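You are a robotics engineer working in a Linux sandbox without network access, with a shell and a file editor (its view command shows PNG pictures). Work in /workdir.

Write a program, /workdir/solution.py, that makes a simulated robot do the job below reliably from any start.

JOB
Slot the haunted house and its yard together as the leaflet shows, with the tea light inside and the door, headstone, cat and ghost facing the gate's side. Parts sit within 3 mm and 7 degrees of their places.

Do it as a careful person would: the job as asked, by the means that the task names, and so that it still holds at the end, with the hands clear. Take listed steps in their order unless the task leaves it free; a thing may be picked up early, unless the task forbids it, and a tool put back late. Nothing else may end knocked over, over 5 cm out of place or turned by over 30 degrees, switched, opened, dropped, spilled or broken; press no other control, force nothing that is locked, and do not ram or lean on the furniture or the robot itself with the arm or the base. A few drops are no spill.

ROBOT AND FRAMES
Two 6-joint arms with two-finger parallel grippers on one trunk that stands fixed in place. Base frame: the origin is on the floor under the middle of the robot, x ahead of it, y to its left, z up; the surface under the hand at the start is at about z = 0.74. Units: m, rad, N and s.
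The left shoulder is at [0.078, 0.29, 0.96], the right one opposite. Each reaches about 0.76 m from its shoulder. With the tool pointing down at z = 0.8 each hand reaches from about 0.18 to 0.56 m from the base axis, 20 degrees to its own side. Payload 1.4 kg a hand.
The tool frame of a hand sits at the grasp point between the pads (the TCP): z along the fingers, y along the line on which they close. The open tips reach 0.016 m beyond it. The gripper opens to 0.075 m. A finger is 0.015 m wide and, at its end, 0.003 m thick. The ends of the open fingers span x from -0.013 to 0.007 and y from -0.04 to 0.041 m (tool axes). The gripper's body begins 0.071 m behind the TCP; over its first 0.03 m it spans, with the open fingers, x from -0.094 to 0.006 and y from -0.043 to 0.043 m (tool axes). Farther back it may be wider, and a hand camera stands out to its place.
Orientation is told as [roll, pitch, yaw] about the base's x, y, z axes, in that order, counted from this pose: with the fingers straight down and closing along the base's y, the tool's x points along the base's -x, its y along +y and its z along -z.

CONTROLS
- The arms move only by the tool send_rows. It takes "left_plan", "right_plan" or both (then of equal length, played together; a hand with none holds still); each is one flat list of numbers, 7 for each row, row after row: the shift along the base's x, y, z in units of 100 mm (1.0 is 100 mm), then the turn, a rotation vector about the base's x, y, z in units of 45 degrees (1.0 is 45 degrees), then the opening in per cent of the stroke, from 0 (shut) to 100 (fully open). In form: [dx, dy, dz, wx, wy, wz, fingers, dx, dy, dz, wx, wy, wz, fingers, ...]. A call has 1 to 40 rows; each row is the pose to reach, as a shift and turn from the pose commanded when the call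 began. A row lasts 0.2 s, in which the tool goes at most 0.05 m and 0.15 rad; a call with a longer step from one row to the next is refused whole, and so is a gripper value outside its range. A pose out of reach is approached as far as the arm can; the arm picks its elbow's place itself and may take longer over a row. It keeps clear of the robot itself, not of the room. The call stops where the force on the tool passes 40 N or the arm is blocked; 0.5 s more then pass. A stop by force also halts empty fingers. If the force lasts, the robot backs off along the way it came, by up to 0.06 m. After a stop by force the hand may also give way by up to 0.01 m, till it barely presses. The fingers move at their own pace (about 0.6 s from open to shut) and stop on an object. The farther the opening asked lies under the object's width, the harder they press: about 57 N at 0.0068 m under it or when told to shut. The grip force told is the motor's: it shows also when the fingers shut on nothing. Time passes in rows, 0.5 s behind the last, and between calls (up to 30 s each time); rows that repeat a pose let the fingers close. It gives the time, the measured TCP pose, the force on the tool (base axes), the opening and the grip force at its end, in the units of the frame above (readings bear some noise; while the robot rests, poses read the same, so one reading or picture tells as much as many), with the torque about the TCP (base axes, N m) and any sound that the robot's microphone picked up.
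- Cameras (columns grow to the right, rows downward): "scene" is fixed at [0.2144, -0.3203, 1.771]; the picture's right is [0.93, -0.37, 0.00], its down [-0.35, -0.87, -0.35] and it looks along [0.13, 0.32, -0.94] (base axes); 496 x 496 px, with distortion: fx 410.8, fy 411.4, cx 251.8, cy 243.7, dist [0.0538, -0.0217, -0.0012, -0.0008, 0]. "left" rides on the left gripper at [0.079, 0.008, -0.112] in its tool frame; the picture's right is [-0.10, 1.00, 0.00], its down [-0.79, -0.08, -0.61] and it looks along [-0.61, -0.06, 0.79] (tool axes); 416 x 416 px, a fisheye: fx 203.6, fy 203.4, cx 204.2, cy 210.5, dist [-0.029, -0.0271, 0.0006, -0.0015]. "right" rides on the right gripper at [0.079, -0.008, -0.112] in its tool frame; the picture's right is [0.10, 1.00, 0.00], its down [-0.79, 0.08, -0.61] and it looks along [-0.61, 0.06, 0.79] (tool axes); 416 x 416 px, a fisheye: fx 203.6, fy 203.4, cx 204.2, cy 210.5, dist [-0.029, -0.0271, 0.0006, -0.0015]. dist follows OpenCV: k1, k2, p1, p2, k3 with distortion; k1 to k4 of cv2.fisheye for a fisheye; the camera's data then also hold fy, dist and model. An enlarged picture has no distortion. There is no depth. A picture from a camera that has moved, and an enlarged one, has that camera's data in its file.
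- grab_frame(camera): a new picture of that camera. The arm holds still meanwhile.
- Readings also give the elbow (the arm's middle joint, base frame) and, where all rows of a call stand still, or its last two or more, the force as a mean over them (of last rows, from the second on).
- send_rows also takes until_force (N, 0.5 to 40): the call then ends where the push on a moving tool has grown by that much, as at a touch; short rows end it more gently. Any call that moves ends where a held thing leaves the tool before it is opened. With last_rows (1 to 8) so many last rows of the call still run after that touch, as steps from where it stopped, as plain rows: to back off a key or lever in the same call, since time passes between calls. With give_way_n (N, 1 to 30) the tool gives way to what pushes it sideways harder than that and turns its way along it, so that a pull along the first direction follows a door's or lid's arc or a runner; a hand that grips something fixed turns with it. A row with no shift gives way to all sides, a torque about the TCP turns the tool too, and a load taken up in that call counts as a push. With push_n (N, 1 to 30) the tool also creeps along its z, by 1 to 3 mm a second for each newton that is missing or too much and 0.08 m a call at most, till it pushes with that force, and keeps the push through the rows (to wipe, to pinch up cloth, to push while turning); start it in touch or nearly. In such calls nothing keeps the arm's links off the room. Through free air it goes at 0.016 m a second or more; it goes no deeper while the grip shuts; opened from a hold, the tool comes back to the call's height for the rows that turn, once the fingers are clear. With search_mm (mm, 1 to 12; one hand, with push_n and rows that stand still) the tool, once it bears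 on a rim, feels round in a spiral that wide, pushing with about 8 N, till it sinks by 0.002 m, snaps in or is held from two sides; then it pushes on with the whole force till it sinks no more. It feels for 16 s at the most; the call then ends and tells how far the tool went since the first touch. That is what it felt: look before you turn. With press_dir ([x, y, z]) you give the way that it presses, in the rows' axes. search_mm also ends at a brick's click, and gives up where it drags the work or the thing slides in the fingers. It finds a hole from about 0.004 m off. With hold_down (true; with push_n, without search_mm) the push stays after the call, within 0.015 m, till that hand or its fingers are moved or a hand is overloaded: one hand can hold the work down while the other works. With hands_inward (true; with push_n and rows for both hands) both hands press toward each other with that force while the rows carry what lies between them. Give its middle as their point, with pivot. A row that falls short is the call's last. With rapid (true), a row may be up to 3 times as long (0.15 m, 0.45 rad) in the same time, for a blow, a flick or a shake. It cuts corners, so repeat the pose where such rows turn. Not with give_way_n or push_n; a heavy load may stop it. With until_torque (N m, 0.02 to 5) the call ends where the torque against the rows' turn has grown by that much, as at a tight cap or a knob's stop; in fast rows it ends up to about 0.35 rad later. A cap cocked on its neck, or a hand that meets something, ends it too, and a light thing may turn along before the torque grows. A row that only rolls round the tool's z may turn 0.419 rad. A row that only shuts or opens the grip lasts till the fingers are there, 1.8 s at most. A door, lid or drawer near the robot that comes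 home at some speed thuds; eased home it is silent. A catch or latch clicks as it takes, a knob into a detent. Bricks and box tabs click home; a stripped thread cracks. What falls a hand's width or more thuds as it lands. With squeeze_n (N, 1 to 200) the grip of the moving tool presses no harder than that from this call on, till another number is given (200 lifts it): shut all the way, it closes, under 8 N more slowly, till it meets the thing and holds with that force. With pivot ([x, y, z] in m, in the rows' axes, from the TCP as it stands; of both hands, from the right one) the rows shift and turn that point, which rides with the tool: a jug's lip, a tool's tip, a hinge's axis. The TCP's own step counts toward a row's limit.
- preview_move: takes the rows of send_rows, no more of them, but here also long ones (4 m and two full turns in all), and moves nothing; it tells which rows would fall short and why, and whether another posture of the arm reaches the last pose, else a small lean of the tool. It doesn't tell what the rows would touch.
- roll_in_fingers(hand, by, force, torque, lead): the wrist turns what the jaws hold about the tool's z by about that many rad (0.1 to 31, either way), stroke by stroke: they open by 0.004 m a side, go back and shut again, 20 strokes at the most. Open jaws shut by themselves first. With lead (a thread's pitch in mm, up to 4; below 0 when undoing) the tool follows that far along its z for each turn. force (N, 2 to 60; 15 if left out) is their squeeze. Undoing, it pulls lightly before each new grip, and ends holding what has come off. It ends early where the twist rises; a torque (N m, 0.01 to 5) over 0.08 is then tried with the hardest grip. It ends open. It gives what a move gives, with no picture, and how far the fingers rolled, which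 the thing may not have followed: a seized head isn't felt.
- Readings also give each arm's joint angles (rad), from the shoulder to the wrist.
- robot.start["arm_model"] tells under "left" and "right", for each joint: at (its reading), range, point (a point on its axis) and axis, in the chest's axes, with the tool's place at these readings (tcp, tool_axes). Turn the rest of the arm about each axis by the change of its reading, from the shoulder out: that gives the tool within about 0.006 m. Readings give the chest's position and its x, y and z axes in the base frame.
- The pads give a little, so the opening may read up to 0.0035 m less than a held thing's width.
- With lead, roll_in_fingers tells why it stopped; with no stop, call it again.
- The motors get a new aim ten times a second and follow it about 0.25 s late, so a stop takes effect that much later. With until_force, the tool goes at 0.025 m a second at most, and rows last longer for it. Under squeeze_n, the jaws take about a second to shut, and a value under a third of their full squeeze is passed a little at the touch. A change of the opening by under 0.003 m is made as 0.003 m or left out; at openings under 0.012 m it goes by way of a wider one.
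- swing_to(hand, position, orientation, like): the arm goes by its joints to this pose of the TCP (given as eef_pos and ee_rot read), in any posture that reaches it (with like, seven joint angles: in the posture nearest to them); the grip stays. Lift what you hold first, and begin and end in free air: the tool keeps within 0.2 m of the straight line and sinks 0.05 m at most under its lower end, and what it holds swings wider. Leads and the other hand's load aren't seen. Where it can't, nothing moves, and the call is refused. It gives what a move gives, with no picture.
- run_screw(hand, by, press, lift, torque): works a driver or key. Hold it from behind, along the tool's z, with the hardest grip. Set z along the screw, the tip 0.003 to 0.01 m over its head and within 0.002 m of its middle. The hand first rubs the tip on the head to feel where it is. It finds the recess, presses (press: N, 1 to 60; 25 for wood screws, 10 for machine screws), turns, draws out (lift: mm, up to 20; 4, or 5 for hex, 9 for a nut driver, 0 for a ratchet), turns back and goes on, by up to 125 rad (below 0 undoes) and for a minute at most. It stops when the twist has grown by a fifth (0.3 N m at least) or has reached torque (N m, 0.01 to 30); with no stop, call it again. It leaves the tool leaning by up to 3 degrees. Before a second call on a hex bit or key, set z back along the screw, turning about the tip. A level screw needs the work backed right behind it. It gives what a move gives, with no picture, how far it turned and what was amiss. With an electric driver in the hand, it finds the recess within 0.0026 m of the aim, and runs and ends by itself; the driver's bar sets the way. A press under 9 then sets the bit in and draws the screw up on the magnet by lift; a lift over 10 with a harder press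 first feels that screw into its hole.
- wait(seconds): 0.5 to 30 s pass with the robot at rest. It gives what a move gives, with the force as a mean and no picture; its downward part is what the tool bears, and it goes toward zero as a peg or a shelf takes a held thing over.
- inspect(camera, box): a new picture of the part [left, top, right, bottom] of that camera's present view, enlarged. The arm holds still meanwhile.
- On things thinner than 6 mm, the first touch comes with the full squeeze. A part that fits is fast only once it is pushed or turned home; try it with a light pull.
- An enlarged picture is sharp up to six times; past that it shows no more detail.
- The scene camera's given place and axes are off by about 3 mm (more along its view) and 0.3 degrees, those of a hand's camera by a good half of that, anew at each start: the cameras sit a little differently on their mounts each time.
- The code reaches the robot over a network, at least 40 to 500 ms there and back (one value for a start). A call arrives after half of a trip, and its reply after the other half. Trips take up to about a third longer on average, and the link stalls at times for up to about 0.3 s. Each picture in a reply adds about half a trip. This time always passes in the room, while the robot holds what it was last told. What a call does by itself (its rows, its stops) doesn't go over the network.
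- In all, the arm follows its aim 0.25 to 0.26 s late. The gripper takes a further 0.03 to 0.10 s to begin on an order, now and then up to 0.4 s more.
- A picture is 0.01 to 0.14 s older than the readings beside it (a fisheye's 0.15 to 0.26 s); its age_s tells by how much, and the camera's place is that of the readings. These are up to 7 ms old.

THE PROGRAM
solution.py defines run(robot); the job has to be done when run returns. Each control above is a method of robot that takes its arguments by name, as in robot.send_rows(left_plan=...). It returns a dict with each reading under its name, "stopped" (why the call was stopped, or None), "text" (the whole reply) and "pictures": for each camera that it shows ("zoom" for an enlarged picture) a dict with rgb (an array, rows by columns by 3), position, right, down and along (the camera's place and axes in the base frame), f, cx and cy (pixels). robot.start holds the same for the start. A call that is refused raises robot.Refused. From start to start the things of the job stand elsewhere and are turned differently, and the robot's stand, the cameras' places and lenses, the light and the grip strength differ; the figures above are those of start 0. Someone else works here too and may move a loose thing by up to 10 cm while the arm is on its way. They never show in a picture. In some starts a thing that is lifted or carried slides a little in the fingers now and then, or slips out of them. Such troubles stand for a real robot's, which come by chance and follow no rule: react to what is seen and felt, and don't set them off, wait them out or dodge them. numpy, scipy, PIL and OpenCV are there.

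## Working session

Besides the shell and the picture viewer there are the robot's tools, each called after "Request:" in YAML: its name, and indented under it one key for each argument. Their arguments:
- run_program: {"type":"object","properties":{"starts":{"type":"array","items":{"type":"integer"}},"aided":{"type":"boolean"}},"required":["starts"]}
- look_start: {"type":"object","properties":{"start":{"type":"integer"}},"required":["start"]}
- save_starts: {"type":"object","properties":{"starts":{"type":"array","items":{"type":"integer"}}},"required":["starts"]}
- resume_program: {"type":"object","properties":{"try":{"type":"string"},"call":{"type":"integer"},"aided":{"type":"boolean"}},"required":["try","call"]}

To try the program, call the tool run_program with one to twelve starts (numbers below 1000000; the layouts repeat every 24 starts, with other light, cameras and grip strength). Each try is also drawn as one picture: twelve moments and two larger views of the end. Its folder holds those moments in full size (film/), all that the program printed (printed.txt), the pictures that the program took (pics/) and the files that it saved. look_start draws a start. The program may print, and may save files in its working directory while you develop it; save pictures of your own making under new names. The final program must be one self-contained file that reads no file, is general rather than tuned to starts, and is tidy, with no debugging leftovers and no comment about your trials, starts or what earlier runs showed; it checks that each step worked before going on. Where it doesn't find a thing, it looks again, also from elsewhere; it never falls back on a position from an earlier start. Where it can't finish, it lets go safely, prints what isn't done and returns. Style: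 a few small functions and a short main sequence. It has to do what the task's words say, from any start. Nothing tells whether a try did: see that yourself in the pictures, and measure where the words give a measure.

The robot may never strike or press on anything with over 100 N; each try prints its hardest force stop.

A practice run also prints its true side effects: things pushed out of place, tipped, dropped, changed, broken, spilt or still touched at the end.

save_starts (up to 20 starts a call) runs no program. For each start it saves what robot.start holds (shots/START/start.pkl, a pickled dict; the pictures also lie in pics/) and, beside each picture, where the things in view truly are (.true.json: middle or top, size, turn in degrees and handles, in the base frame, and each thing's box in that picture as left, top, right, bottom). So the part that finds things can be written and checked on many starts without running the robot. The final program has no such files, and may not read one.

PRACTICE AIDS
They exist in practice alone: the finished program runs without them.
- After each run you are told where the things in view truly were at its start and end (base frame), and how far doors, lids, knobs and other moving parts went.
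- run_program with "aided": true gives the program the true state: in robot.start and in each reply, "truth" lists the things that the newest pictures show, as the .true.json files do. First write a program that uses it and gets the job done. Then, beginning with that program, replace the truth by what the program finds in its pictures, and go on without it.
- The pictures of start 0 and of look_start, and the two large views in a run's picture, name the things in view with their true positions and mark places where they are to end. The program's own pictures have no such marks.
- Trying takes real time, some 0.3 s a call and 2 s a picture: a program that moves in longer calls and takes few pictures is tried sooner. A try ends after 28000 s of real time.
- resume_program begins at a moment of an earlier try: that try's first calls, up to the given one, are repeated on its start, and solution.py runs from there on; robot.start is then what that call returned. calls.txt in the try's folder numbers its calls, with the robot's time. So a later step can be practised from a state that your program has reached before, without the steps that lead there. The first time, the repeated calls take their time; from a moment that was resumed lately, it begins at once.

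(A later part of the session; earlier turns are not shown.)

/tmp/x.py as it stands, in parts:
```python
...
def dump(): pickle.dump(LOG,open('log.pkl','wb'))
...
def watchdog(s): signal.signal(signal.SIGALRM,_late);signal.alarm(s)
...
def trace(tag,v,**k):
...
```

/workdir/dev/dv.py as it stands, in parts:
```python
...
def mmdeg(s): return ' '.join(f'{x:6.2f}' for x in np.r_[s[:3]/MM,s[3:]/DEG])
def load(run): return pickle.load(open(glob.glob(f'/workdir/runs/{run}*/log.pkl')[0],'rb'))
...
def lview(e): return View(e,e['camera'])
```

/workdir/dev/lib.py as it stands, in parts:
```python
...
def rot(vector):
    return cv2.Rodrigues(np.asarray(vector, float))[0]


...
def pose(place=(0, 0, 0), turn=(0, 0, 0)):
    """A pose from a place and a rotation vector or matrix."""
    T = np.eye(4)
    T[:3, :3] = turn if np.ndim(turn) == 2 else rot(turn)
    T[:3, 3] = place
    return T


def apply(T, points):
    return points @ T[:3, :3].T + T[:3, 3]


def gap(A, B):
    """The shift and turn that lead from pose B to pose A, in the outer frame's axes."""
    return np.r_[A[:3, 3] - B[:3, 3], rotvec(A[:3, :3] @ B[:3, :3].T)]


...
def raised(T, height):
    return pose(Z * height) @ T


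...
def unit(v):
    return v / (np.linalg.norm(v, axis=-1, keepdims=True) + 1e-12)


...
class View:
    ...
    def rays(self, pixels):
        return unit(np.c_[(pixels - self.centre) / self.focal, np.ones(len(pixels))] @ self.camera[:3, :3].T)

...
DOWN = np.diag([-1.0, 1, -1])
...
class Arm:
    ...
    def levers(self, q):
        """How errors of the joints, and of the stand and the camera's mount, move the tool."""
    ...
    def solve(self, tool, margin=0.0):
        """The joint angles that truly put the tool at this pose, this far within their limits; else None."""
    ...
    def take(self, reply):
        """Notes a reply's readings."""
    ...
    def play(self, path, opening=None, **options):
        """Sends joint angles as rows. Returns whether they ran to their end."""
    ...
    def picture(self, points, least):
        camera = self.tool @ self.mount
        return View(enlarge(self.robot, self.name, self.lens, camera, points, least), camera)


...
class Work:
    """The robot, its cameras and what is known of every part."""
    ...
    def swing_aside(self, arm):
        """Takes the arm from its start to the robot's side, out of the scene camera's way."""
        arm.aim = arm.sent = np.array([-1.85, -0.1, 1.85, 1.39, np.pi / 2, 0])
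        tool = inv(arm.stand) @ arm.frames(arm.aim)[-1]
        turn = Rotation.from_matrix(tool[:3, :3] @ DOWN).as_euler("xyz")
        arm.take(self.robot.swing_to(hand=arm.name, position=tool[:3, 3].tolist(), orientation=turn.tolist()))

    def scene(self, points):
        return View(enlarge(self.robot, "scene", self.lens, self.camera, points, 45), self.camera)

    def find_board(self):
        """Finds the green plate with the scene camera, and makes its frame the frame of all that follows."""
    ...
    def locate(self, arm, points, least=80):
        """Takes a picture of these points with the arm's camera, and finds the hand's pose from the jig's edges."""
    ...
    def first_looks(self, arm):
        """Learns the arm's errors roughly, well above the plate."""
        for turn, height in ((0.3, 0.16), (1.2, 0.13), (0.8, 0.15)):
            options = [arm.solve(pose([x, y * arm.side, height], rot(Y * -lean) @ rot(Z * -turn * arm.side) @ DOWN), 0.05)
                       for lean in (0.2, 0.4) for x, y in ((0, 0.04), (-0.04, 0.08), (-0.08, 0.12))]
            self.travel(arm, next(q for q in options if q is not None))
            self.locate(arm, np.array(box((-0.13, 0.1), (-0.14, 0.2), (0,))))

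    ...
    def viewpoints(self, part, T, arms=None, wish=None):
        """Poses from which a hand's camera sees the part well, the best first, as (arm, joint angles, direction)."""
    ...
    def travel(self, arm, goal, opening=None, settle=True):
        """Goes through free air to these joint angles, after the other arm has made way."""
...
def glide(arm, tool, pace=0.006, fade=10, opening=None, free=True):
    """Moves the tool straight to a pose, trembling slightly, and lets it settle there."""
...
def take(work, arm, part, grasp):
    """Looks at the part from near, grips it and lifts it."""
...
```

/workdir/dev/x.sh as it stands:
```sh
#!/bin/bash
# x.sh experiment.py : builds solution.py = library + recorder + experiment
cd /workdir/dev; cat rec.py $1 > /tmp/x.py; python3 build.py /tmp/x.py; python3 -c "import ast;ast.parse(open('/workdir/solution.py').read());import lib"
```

View /workdir/dev/a.png

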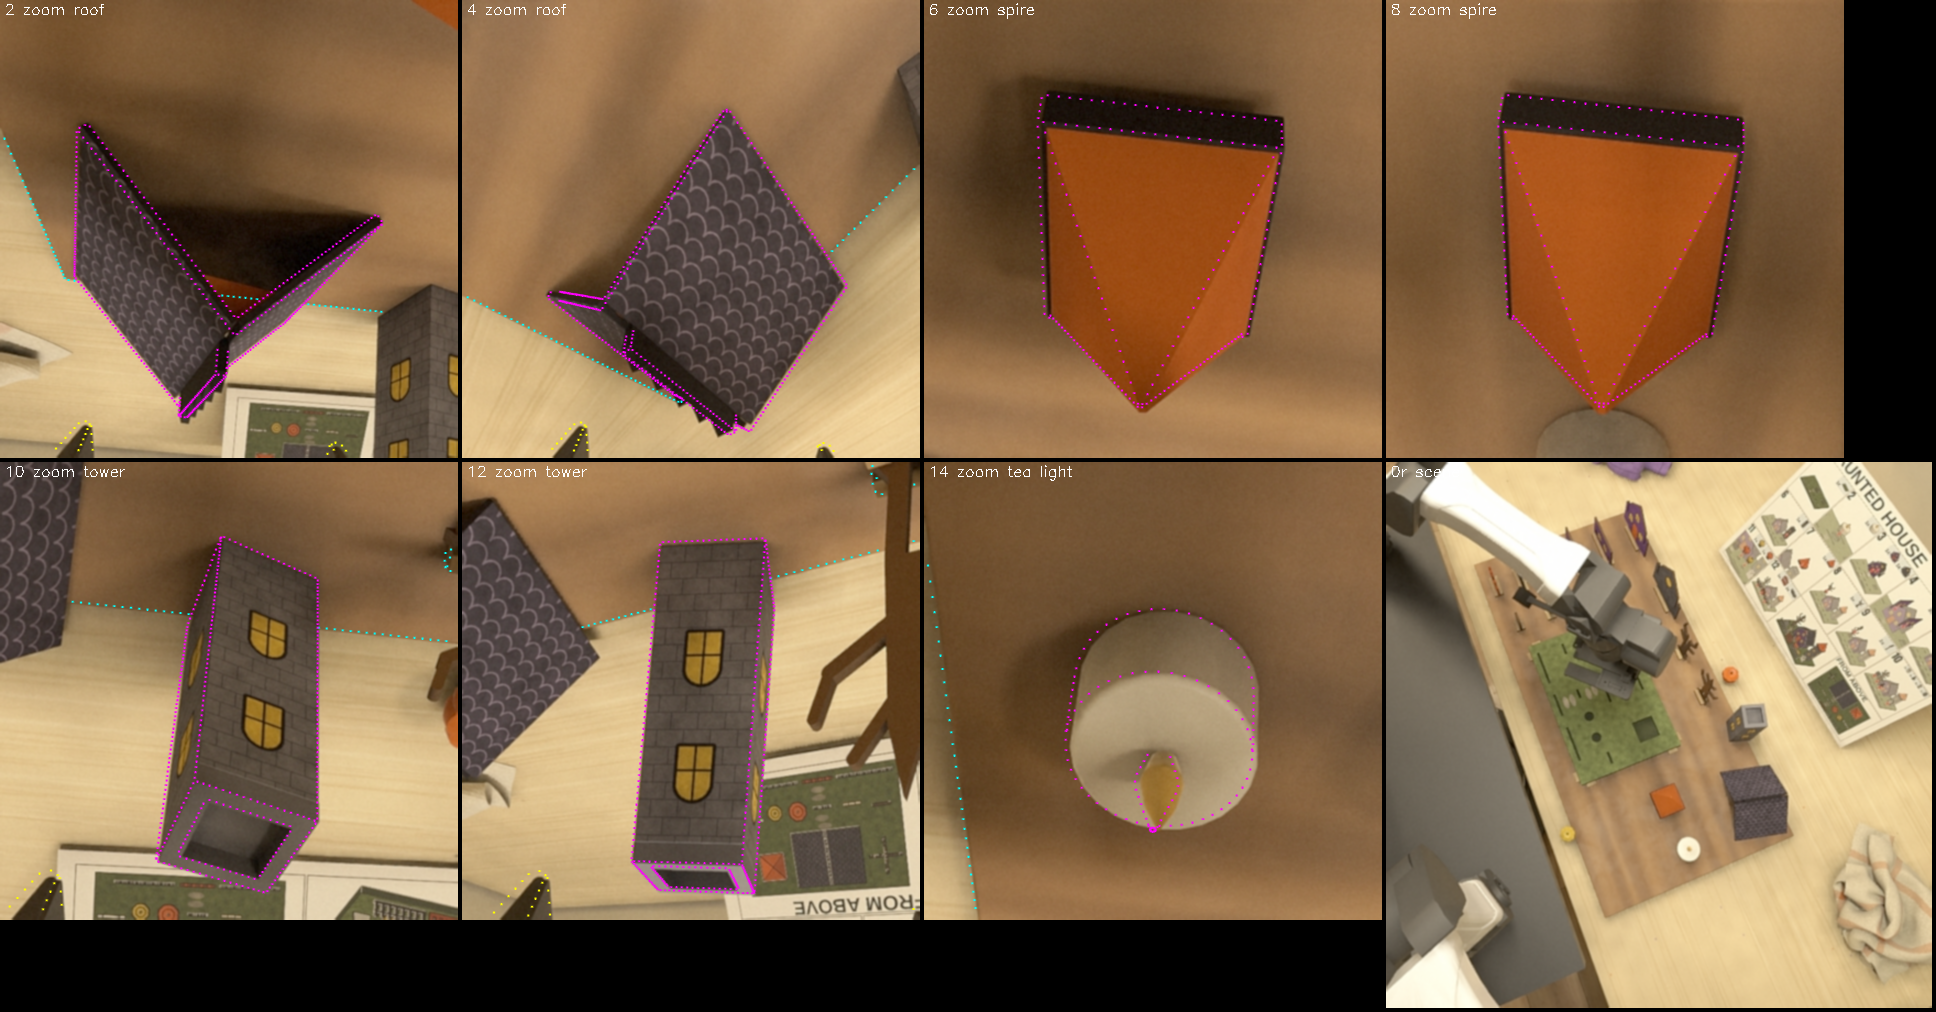

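```bash
cd /workdir/dev; cat > t.py <<'E'
from dv import *
v=lview(load('015')[0])
for px in [(312,194),(165,337)]:
    r=v.rays(np.array([px],float))[0];e=v.camera[:3,3];print(e+r*(0.014-e[2])/r[2])
E
python3 t.py; cat > e9.py <<'E'
watchdog(240)
def run(robot):
    global W
    W=w=Work(robot)
    for a in w.arms: w.swing_aside(a)
    w.find_board()
    for a in w.arms[::-1]: w.first_looks(a)
    P={p.name:p for p in w.parts}
    a=w.arms[0]
    try:
        T=pose([-.005,.07,.013+.016+.02],rot(Z*-1.)@DOWN)
        w.travel(a,a.solve(T),0.0);w.locate(a,T[None,:3,3])
        glide(a,raised(T,-.045),free=False,fade=0);q0=a.aim.copy();D=[];Q=[]
        os_=robot.send_rows
        for j in range(6):
            for s in (1,-1):
                q=q0.copy();q[j]+=s*[.02,.02,.02,.05,.06,.1][j]
                a.play([q]*2);r=robot.send_rows(left_plan=[0,0,0,0,0,0,0]*6);a.take(r)
                D.append(a.sent-a.read);Q.append(a.levers(a.read)[0].T@np.r_[r['left_force'],r['left_moment']])
                print(j,s,np.round(D[-1]*1000),np.round(Q[-1],2),r['left_force'],mmdeg(gap(a.tool,T)))
            a.play([q0]*2)
        D=np.array(D);Q=np.array(Q)
        for j in range(6): print(j,np.polyfit(D[:,j],Q[:,j],1),np.corrcoef(D[:,j],Q[:,j])[0,1])
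        glide(a,raised(T,.03),fade=0)
        for n,x,y in [('orange pumpkin',.228,-.052),('yellow pumpkin',-.135,-.17)]:
            v=w.scene(np.array([[x,y,.01]]));trace('scene',v)
        for n,xy in PK:
            P[n].pose=pose([*xy,-.008])
            for wish in [(1,0,-.3),(.2,-1,-.4)]:
                a,q,way=next(w.viewpoints(P[n],P[n].pose,None,unit(np.array(wish))))
                w.travel(a,q);v=w.locate(a,apply(P[n].pose,P[n].solid.corners),110);trace('wide',v,part=n,T=P[n].pose,way=way)
                trace('zoom',a.picture(apply(P[n].pose,P[n].solid.corners),36),part=n,T=P[n].pose)
    except Exception: traceback.print_exc()
    dump()
E
python3 - <<'E' >> e9.py
from dv import *
v=lview(load('015')[0]);o=[]
for n,px in [('orange pumpkin',(312,194)),('yellow pumpkin',(165,337))]:
    r=v.rays(np.array([px],float))[0];e=v.camera[:3,3];o.append((n,(e+r*(0.014-e[2])/r[2])[:2].round(4).tolist()))
print('PK=',o)
E
./x.sh e9.py
```

```text
[ 0.218 -0.051  0.014]
[-0.138 -0.192  0.014]
```

Request:
run_program:
  starts: [0]

```text
start 0: the program ran to its end; ended at 116 s after 50 calls; force stops 0; side effects: hh yard is still touched; picture: runs/016_start0/film.png
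truly, at the start (base frame, m): door wall middle [0.518, 0.203, 0.802], turned -90.0 degrees; stone gable wall middle [0.518, 0.065, 0.802], turned -90.0 degrees; window wall middle [0.45, 0.203, 0.777], turned -90.0 degrees; window wall middle [0.392, 0.203, 0.777], turned -90.0 degrees; gabled roof middle [0.501, -0.323, 0.784], turned 77.0 degrees; square tower middle [0.532, -0.208, 0.804], turned -108.0 degrees; tower spire middle [0.37, -0.27, 0.779], turned -90.0 degrees; battery tea light middle [0.37, -0.35, 0.767], turned -90.0 degrees; tree trunk middle [0.502, -0.045, 0.798], turned -90.0 degrees; tree top middle [0.5, -0.13, 0.8], turned -90.0 degrees; picket fence middle [0.33, 0.203, 0.768], turned -90.0 degrees; picket fence middle [0.282, 0.203, 0.768], turned -90.0 degrees; yard gate middle [0.235, 0.203, 0.775], turned -90.0 degrees; round headstone middle [0.25, 0.113, 0.77], turned -90.0 degrees; grave cross middle [0.31, 0.113, 0.773], turned -90.0 degrees; little ghost middle [0.43, 0.113, 0.773], turned -90.0 degrees
truly, at the end (base frame, m): door wall middle [0.522, 0.203, 0.802], turned -90.0 degrees; stone gable wall middle [0.522, 0.065, 0.802], turned -90.0 degrees; window wall middle [0.45, 0.203, 0.777], turned -90.0 degrees; window wall middle [0.392, 0.203, 0.777], turned -90.0 degrees; gabled roof middle [0.501, -0.323, 0.784], turned 77.0 degrees; square tower middle [0.532, -0.208, 0.804], turned -108.0 degrees; tower spire middle [0.37, -0.27, 0.779], turned -90.0 degrees; battery tea light middle [0.37, -0.35, 0.767], turned -90.0 degrees; tree trunk middle [0.507, -0.045, 0.798], turned -90.0 degrees; tree top middle [0.5, -0.13, 0.8], turned -90.0 degrees; picket fence middle [0.33, 0.203, 0.768], turned -90.0 degrees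; picket fence middle [0.282, 0.203, 0.768], turned -90.0 degrees; yard gate middle [0.235, 0.203, 0.775], turned -90.0 degrees; round headstone middle [0.25, 0.113, 0.77], turned -90.0 degrees; grave cross middle [0.31, 0.113, 0.773], turned -90.0 degrees; little ghost middle [0.43, 0.113, 0.773], turned -90.0 degrees
0 1 [ 11.  47.   7. -55.  -3.   1.] [ 0.37 -2.5  -0.06  1.42  0.09  0.03] [-2.3, 3.6, 8.5]  -2.62  -1.27 -21.68  -0.02  -0.20  -0.45
0 -1 [-16.  45.  10. -57.   6.  -0.] [-1.21 -3.   -0.69  1.09 -0.4   0.17] [-4.1, -0.2, 9.1]   0.13   1.07 -21.90  -0.31   0.23   0.36
1 1 [ -0.  67.   7. -55.   6.  -1.] [ 0.22 -3.76 -0.99  1.24  0.11 -0.01] [-1.6, 2.5, 11.2]  -1.22   0.07 -21.99  -0.35   0.20   0.18
1 -1 [ -1.  27.   9. -56.   6.  -2.] [ 0.08 -1.68  0.4   1.36  0.01  0.06] [-3.1, 3.4, 6.4]  -1.04  -0.34 -21.48  -0.40   0.17   0.18
2 1 [ -0.  50.  21. -50.   7.  -1.] [ 0.3  -4.5  -2.9  -0.13  0.15 -0.03] [2.8, -1.9, 10.6]  -1.32   0.17 -21.77  -0.50   0.11   0.18
2 -1 [  1.  40.   1. -66.   7.  -2.] [ 0.15 -2.33 -0.22  1.19  0.08  0.04] [-2.0, 2.5, 7.7]  -0.34  -0.33 -21.62  -0.20   0.38   0.30
3 1 [  2.  39.  22. -20.   5.  -1.] [-0.55 -3.16 -1.48  0.4  -0.18  0.08] [-1.0, -1.0, 8.2]  -0.31   0.58 -21.56   0.02   0.46   0.30
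3 -1 [  -1.   41.   17. -112.    6.   -4.] [ 0.32 -3.26 -1.17  0.9   0.13 -0.03] [0.0, 1.2, 9.5]  -0.86  -0.94 -22.00  -0.27   0.27   0.30
4 1 [ -7.  40.  19. -63.  38.  -4.] [-0.95 -3.77 -2.11  0.21 -0.39  0.08] [-0.6, -2.8, 9.4]   1.04   0.37 -21.57   0.81  -0.94  -0.05
4 -1 [  3.  41.  19. -66. -39.   1.] [ 0.37 -3.79 -2.34  0.    0.29  0.01] [2.3, -1.2, 9.1]  -1.65  -1.08 -21.44  -0.73   0.98   0.24
5 1 [  2.  42.  16. -59.  -6.  12.] [ 0.22 -3.24 -1.48  0.52  0.16 -0.16] [0.7, 0.5, 8.7]  -1.39  -1.12 -21.85   0.11  -0.33   5.27
Traceback (most recent call last):
  File "solution.py", line 1089, in run
    a.play([q]*2);r=robot.send_rows(left_plan=[0,0,0,0,0,0,0]*6);a.take(r)
    ~~~~~~^^^^^^^
  File "solution.py", line 657, in play
    reply = self.robot.send_rows(**{self.name + "_plan": [float(v) for v in rows]}, **options)
Refused: row 1 steps farther than a row can; nothing moved
```

```bash
cd /workdir/dev; ls -la . src; wc -l src/*.py; cat src/a_geom.py src/b_kit.py
```

```text
.:
total 39780
drwxr-xr-x 4 agent agent     4096 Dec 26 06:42 .
drwxr-xr-x 7 agent agent     4096 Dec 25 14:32 ..
drwxr-xr-x 2 agent agent     4096 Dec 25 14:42 __pycache__
-rw-r--r-- 1 agent agent  1825887 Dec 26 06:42 a.png
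-rw-r--r-- 1 agent agent  1800001 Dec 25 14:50 b.png
-rw-r--r-- 1 agent agent     1942 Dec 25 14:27 base.py
-rw-r--r-- 1 agent agent      403 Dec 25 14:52 build.py
-rw-r--r-- 1 agent agent     1434 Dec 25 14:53 cam6.pkl
-rw-r--r-- 1 agent agent     1956 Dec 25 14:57 dv.py
-rw-r--r-- 1 agent agent     1155 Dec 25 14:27 e1.py
-rw-r--r-- 1 agent agent      939 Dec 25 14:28 e2.py
-rw-r--r-- 1 agent agent     2066 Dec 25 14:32 e3.py
-rw-r--r-- 1 agent agent     1258 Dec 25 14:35 e4.py
-rw-r--r-- 1 agent agent     2062 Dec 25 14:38 e5.py
-rw-r--r-- 1 agent agent      900 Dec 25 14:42 e6.py
-rw-r--r-- 1 agent agent     1371 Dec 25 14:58 e7.py
-rw-r--r-- 1 agent agent     1516 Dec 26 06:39 e8.py
-rw-r--r-- 1 agent agent     1772 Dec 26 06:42 e9.py
-rw-r--r-- 1 agent agent     1112 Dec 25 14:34 faces.py
-rw-r--r-- 1 agent agent     3792 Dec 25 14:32 fit0.py
-rw-r--r-- 1 agent agent 29808735 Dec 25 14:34 g6.pkl
-rw-r--r-- 1 agent agent     1281 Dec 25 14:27 k1.py
-rw-r--r-- 1 agent agent     2018 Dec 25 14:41 kin.py
-rw-r--r-- 1 agent agent    54267 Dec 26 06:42 lib.py
-rw-r--r-- 1 agent agent     1036 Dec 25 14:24 m1.py
-rw-r--r-- 1 agent agent      446 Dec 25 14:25 mont.py
-rw-r--r-- 1 agent agent     1851 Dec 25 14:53 pfit.py
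-rw-r--r-- 1 agent agent     1401 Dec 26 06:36 rec.py
-rw-r--r-- 1 agent agent  4241985 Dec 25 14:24 sc0.png
-rw-r--r-- 1 agent agent  2871253 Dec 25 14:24 sc12.png
drwxr-xr-x 2 agent agent     4096 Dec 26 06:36 src
-rw-r--r-- 1 agent agent      158 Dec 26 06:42 t.py
-rw-r--r-- 1 agent agent      386 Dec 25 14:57 t2.py
-rw-r--r-- 1 agent agent     1499 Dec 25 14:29 u.py
-rw-r--r-- 1 agent agent     1058 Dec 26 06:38 v.py
-rwxr-xr-x 1 agent agent      242 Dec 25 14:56 x.sh

src:
total 76
drwxr-xr-x 2 agent agent  4096 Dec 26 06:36 .
drwxr-xr-x 4 agent agent  4096 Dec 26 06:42 ..
-rw-r--r-- 1 agent agent  7057 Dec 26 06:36 a_geom.py
-rw-r--r-- 1 agent agent  8324 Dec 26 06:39 b_kit.py
-rw-r--r-- 1 agent agent  9023 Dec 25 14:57 c_vision.py
-rw-r--r-- 1 agent agent 10955 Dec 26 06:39 d_arm.py
-rw-r--r-- 1 agent agent 10019 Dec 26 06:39 e_world.py
-rw-r--r-- 1 agent agent  8889 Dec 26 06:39 f_build.py
  197 src/a_geom.py
  134 src/b_kit.py
  154 src/c_vision.py
  200 src/d_arm.py
  176 src/e_world.py
  181 src/f_build.py
 1042 total
"""Builds the haunted house of the leaflet.

Every part has a small solid model. The cameras are located against the board's and the plate's edges, the parts
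against their own, so the soft arms are steered by what is seen and not by what their motors read.
Poses are 4 x 4 matrices in metres; the models' measures are millimetres.
"""
import collections
import itertools

import cv2
import numpy as np
from scipy.linalg import block_diag
from scipy.spatial import ConvexHull
from scipy.spatial.transform import Rotation

MM = 0.001
DEG = np.pi / 180
X, Y, Z = np.eye(3)
inv = np.linalg.inv


class Trouble(Exception):
    """A step did not work."""


# ---------------------------------------------------------------- poses

def rot(vector):
    return cv2.Rodrigues(np.asarray(vector, float))[0]


def rotvec(R):
    axis = np.array([R[2, 1] - R[1, 2], R[0, 2] - R[2, 0], R[1, 0] - R[0, 1]]) / 2
    sin, cos = np.linalg.norm(axis), (np.trace(R) - 1) / 2
    if sin < 1e-4:
        return axis if cos > 0 else cv2.Rodrigues(R)[0].ravel()
    return axis / sin * np.arctan2(sin, cos)


def pose(place=(0, 0, 0), turn=(0, 0, 0)):
    """A pose from a place and a rotation vector or matrix."""
    T = np.eye(4)
    T[:3, :3] = turn if np.ndim(turn) == 2 else rot(turn)
    T[:3, 3] = place
    return T


def apply(T, points):
    return points @ T[:3, :3].T + T[:3, 3]


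def gap(A, B):
    """The shift and turn that lead from pose B to pose A, in the outer frame's axes."""
    return np.r_[A[:3, 3] - B[:3, 3], rotvec(A[:3, :3] @ B[:3, :3].T)]


def moved(T, step):
    return pose(T[:3, 3] + step[:3], rot(step[3:]) @ T[:3, :3])


def raised(T, height):
    return pose(Z * height) @ T


def about(point, turn):
    """The motion that turns about a point."""
    return pose(point, turn) @ pose(-point)


def straight(A, B, count):
    """Evenly spaced poses behind A up to B."""
    return [moved(A, gap(B, A) * (k + 1) / count) for k in range(count)]


def unit(v):
    return v / (np.linalg.norm(v, axis=-1, keepdims=True) + 1e-12)


def spread(shift, turn, axes=np.eye(4)):
    """A pose's covariance from its spread in mm and degrees (one value or three each) along a pose's axes."""
    R = block_diag(axes[:3, :3], axes[:3, :3])
    return R @ np.diag(np.r_[np.ones(3) * shift * MM, np.ones(3) * turn * DEG] ** 2) @ R.T


# ---------------------------------------------------------------- solids

class Solid:
    """A union of convex pieces, with points sampled along its edges."""

    def __init__(self, pieces, step=2.0):
        self.pieces = [np.array(piece, float) for piece in pieces]
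        hulls = [ConvexHull(piece * MM) for piece in self.pieces]
        self.corners = np.vstack([hull.points for hull in hulls])
        self.middle = (self.corners.min(0) + self.corners.max(0)) / 2
        self.reach = self.corners.max(0) - self.middle
        self.radius = np.linalg.norm(self.corners - self.middle, axis=1).max()
        planes = [np.unique(hull.equations.round(7) + 0.0, axis=0) for hull in hulls]
        self.planes = np.vstack(planes)
        self.starts = np.cumsum([0] + [len(p) for p in planes[:-1]])
        samples = []
        for k, hull in enumerate(hulls):
            own = np.array(list(edge_samples(hull, step * MM)))
            depths = self.piece_distances(own[:, 0])
            depths[:, k] = 1
            samples.append(own[depths.min(1) > 0.02 * MM])
        self.points, self.tangents, self.face_a, self.face_b = np.vstack(samples).transpose(1, 0, 2)
        self.dark_side = np.zeros_like(self.points)

    def piece_distances(self, points):
        return np.maximum.reduceat(points @ self.planes[:, :3].T + self.planes[:, 3], self.starts, axis=1)

    def distance(self, points):
        """How far points lie outside at least; below zero inside."""
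        return self.piece_distances(points).min(1)

    def nearest(self, points, enough):
        """The least distance of the points, counted up to enough."""
        near = points[(abs(points - self.middle) < self.reach + enough).all(1)]
        return min(enough, self.distance(near).min()) if len(near) else enough

    def hides(self, eye, points, margin):
        """Which points the solid, grown by margin, hides from the eye."""
        rays = points - eye
        nearest = np.clip(rays @ (self.middle - eye) / (rays ** 2).sum(1), 0, 1)
        near = np.linalg.norm(eye + rays * nearest[:, None] - self.middle, axis=1) < self.radius + 2 * abs(margin)
        slope = rays[near] @ self.planes[:, :3].T
        cut = -(self.planes[:, :3] @ eye + self.planes[:, 3] - margin) / np.where(abs(slope) < 1e-12, 1e-12, slope)
        enter = np.maximum.reduceat(np.where(slope <= -1e-12, cut, 0), self.starts, axis=1)
        leave = np.minimum.reduceat(np.where(slope > -1e-12, cut, 1), self.starts, axis=1)
        near[near] = (np.maximum(enter, 0) < np.minimum(leave, 1)).any(1)
        return near

    def showing(self, eye):
        """Which edge points face the eye as an outline or as a sharp crease."""
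        toward = unit(eye - self.points)
        a, b = (self.face_a * toward).sum(1), (self.face_b * toward).sum(1)
        sharp = (self.face_a * self.face_b).sum(1) < 0.8
        return (a * b < 0) | (sharp & (np.minimum(a, b) > 0.06))


def edge_samples(hull, step):
    for face, neighbours in enumerate(hull.neighbors):
        for corner, other in enumerate(neighbours):
            a, b = hull.equations[[face, other], :3]
            if other > face and a @ b < 0.9999:
                p, q = hull.points[np.delete(hull.simplices[face], corner)]
                count = max(1, round(np.linalg.norm(q - p) / step))
                for share in (np.arange(count) + 0.5) / count:
                    yield p + (q - p) * share, unit(q - p), a, b


def box(xs, ys, zs):
    return list(itertools.product(xs, ys, zs))


def block(x, y, depth, width, zs):
    return box((x - depth / 2, x + depth / 2), (y - width / 2, y + width / 2), zs)


def lathe(rings, sides=12, x=0, y=0):
    """A round piece from its (radius, height) rings."""
    angles = (np.arange(sides) + 0.5) * 2 * np.pi / sides
    return [(x + r * np.cos(a), y + r * np.sin(a), z) for r, z in rings for a in angles]


def sheet(*outlines, step=1.5):
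    """A flat part, 4 mm thick along x, from convex outlines in (y, z)."""
    return Solid([[(x, y, z) for x in (-2, 2) for y, z in outline] for outline in outlines], step)


def rect(y0, y1, z0, z1):
    return [(y0, z0), (y1, z0), (y1, z1), (y0, z1)]


def mirrored(outline):
    return [(-y, z) for y, z in outline]


def both(*outlines):
    return [*outlines, *map(mirrored, outlines)]


def even(*half):
    return [*half, *mirrored(half)]


def oval(y, z, a, b):
    return [(y + a * np.cos(t), z + b * np.sin(t)) for t in np.arange(20) * np.pi / 10]


def bough(p, q, width):
    side = unit(np.array([q[1] - p[1], p[0] - q[0]], float)) * width / 2
    return [p + side, p - side, q + side, q - side]


def picket(y, width, z0, z1, tip):
    return [*rect(y - width / 2, y + width / 2, z0, z1 - tip), (y, z1)]


# ---------------------------------------------------------------- the kit
# The job's frame has its origin on the board under the plate's middle; x leads away from the gate.

TOP, TAB, PLAY = 13, 9, 0.4  # the plate's height, a tab's height, and how much wider a hole is than what it takes


def tab(length):
    return rect(-length / 2, length / 2, 0, TAB)


GABLE = sheet(tab(56), rect(-48, 48, 9, 38), even((35.75, 38), (35.75, 69), (33.3, 75.7), (0, 109)),
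              *both([(40.25, 38), (48, 38), (48, 61), (42.4, 66.6), (40.25, 63)]))
WINDOWS = sheet(rect(-40, 40, 29, 58), rect(-27.75, 27.75, 0, 29), *both(rect(32.25, 40, 0, 29)))
TRUNK = sheet(tab(20), even((16, 9), (8.5, 20)), rect(-8.5, 8.5, 20, 45),
              *both([(2.25, 45), (8.5, 45), (8.5, 77), (4.3, 81), (2.25, 74.5)], bough((7, 52), (23.5, 62.5), 4),
                    bough((8, 71), (21, 87), 5), bough((21, 86), (19, 100.5), 4)))
CROWN = sheet(even((8, 36), (5.2, 82), (0, 104)),
              *both(rect(2.25, 8, 0, 36), [(8, 0), (17, 0), (8, 13)], bough((6, 56), (22, 67), 4.5),
                    bough((21.5, 66), (25.5, 80), 4), bough((4.5, 78.5), (14.5, 92.5), 4)))
HEADSTONE = sheet(tab(20), rect(-14, 14, 9, 31) + oval(0, 31, 14, 14))
CROSS = sheet(tab(20), rect(-13, 13, 9, 16), rect(-5, 5, 16, 51), rect(-14, 14, 33, 42))
CAT = sheet(tab(16), rect(-11, 11, 9, 14), oval(0, 22, 10, 13), oval(0, 39, 8, 7),
            *both([(7.7, 41), (7, 49.5), (2, 45)]), bough((-9, 11), (-16, 22), 4), bough((-16, 21), (-12.5, 33), 4))
GHOST = sheet(tab(20), even((14, 9), (11, 38)), oval(0, 38, 11, 11), *both(oval(14, 33, 5, 4)))
GATE = sheet(tab(40), rect(-24, 24, 9, 15), rect(-24, 24, 33, 37),
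             *[picket(10.6 * k, 5.6, 9, 54 - 4.5 * abs(k), 4.5) for k in range(-2, 3)])
FENCE = sheet(tab(60), rect(-42, 42, 9, 15), rect(-42, 42, 26, 30),
              *[picket(11 * k - 38.5, 5, 9, 40, 5) for k in range(8)])
LIGHT = Solid([lathe([(18, 0), (18, 18)], 24), lathe([(2, 18), (4.2, 26), (0.5, 38)])])
TOWER = Solid([block(0, 0, 36, 36, (0, 102)), *[block(x, 0, 5, 36, (102, 112)) for x in (-15.5, 15.5)],
               *[block(0, y, 26, 5, (102, 112)) for y in (-15.5, 15.5)]])
SPIRE = Solid([block(0, 0, 25.5, 25.5, (0, 9)), block(0, 0, 44, 44, (9, 17)), block(0, 0, 42, 42, (17,)) + [(0, 0, 62)]])
ROOF = Solid([[(x, y, z) for x in (-43, 43) for y, z in outline]
              for outline in both([(53, 0), (56, 3), (0, 59), (0, 53)])] + [block(0, 0, 60, 4, (56, 68))])
PUMPKINS = [Solid([lathe([(8, 0), (8, 9)]), lathe([(0.6 * r, 9), (r, 9 + 0.5 * r), (r, 9 + r), (0.6 * r, 9 + 1.5 * r)]),
                   lathe([(1.5, 9 + 1.5 * r), (1.5, 15 + 1.5 * r)], 4)], 1.5) for r in (15, 12)]


Grasp = collections.namedtuple("Grasp", "tool width opening cost flat")


def grasps(point, closing, width, cost=0.0, flat=True, at=(0, 0), room=22):
    """Grasps of a point from all round one closing direction; at is the point's place (x, z) on the pads."""
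    found = []
    for sign, angle in itertools.product((1, -1), np.arange(-140, 141, 10) * DEG):
        y, z = sign * closing, rot(closing * angle) @ -Z
        tool = pose(np.array(point) * MM, np.c_[np.cross(y, z), y, z]) @ pose([-at[0] * MM, 0, -at[1] * MM])
        found.append(Grasp(tool, width * MM, min(width + room, 75) * MM, cost + 1.5 * angle ** 2, flat))
    return found


def pinches(*heights):
    """Grasps of a flat part by its faces, the best height first."""
    return [g for k, z in enumerate(heights) for g in grasps((0, 0, z), X, 4, 0.4 * k) if g.tool[2, 2] < -0.3]


def by_edges(height, width, at=(1, 9)):
    return grasps((0, 0, height), Y, width, 3, False, at, 16)


def all_round(height, width, count, cost=0.0, at=(0, 0)):
    return [g for k in range(count) for g in grasps((0, 0, height), rot(Z * np.pi * k / count) @ Y, width, cost, at=at)]


class Part:
    """A part of the kit. It has a foot, (depth, width) or (diameter,), or else notches at some y."""

    def __init__(self, name, solid, place, holds, foot=None, notches=(), rack=None, turn=0, alike=1):
        self.name, self.solid, self.grasps, self.foot, self.notches = name, solid, holds, foot, notches
        self.rack, self.alike = rack, alike
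        self.place = pose(np.array(place) * MM, Z * turn * DEG)
        self.pose = rack and pose([rack[0] * MM, rack[1] * MM, 0])
        self.doubt = spread((0.3, 1.5, 0.2), (0.2, 2, 0.3))
        self.done = False
        self.rise, self.depth = {0: (TAB, TAB), 1: (72, 36), 2: (62, 29)}[len(notches)]

    def places(self):
        """Its place, in each of the turns in which it looks the same."""
        return [self.place @ pose(turn=Z * 2 * np.pi * k / self.alike) for k in range(self.alike)]


def make_kit():
    """The parts in the leaflet's order."""
    low = TOP - TAB
    gable, windows = pinches(85, 98) + by_edges(73, 71, (2, 11)), pinches(50, 58, 64)
    fence = pinches(34, 40)
    return [
        Part("tea light", LIGHT, (38, 10, low), all_round(14, 36, 6, at=(0, 13)), (36,), alike=12),
        Part("stone gable", GABLE, (68, 10, low), gable, (4, 56), rack=(178, 130, 56)),
        Part("door wall", GABLE, (8, 10, low), gable, (4, 56), rack=(178, 268, 56)),
        Part("right window wall", WINDOWS, (38, -28, TOP), windows, None, (-30, 30), (52, 268, 76), 90, 2),
        Part("left window wall", WINDOWS, (38, 48, TOP), windows, None, (-30, 30), (110, 268, 76), 90, 2),
        Part("roof", ROOF, (38, 10, low + 109 - 53), grasps((0, 0, 66), Y, 4, at=(0, 12)), alike=2),
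        Part("tower", TOWER, (45, -84, low), all_round(92, 36, 2) + all_round(70, 36, 2, 0.5), (36, 36), alike=4),
        Part("spire", SPIRE, (45, -84, low + 112 - 9), all_round(14, 44, 2, at=(0, 11)), (25.6, 25.6), alike=4),
        Part("trunk", TRUNK, (42, 100, low), pinches(52, 66) + by_edges(87, 47), (4, 20), rack=(160, 20, 20), alike=2),
        Part("tree top", CROWN, (42, 100, TOP), pinches(88, 94, 99) + by_edges(79, 55) + by_edges(92, 33), None, (0,),
             (160, -65, 28), 90, 2),
        Part("ghost", GHOST, (-30, -106, low), pinches(38, 46) + by_edges(33, 38), (4, 20), rack=(90, 178, 20)),
        Part("cat", CAT, (-38, 16, low), pinches(38, 46) + by_edges(40, 16), (4, 16), rack=(30, 178, 16)),
        Part("cross", CROSS, (-38, 58, low), pinches(40, 48) + by_edges(38, 28), (4, 20), rack=(-30, 178, 20), alike=2),
        Part("headstone", HEADSTONE, (-32, 102, low), pinches(36, 44) + by_edges(28, 28), (4, 20), rack=(-90, 178, 20)),
        Part("orange pumpkin", PUMPKINS[0], (-36, -28, low), all_round(20, 30, 6, at=(0, 9)), (16,), alike=12),
        Part("yellow pumpkin", PUMPKINS[1], (-38, -66, low), all_round(18, 24, 6, at=(0, 10)), (16,), alike=12),
        Part("gate", GATE, (-78, 10, low), pinches(40, 48) + by_edges(32, 48), (4, 40), rack=(-105, 268, 40), alike=2),
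        Part("right fence", FENCE, (-78, -62, low), fence, (4, 60), rack=(-58, 268, 60), alike=2),
        Part("left fence", FENCE, (-78, 82, low), fence, (4, 60), rack=(-10, 268, 60), alike=2),
    ]


def make_jig(kit):
    """The board with its rails and the plate, whose holes count as edges that are dark within."""
    rails = [block(part.rack[0] + side * 5.2, part.rack[1], 6, part.rack[2], (0, 7.5))
             for part in kit if part.rack for side in (-1, 1)]
    stops = [block(a * x, b * y, *size, (0, 4.7)) for a in (-1, 1) for b in (-1, 1)
             for x, y, size in ((93.5, 114, (6, 16)), (74, 133.5, (16, 6)))]
    jig = Solid([box((-130, 199), (-329, 329), (-8, -0.05)), block(0, 0, 180, 260, (0, TOP)), *rails, *stops], 3)
    rims = []
    for part in kit:
        x, y = part.place[:2, 3] / MM
        if part.foot and part.place[2, 3] < TOP * MM:
            round_hole = lathe([((part.foot[0] + PLAY) / 2 / np.cos(np.pi / 12), z) for z in (0, TOP)], 12, x, y)
            hole = Solid([round_hole if len(part.foot) == 1 else block(x, y, *np.add(part.foot, PLAY), (0, TOP))], 1.5)
            rim = hole.points[:, 2] > (TOP - 0.1) * MM
            up = np.tile(Z, (rim.sum(), 1))
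            rims.append((hole.points[rim], hole.tangents[rim], up, -up, up - (hole.face_a + hole.face_b)[rim]))
    for name, *more in zip(("points", "tangents", "face_a", "face_b", "dark_side"), *rims):
        setattr(jig, name, np.vstack([getattr(jig, name), *more]))
    return jig


JIG = make_jig(make_kit())
```

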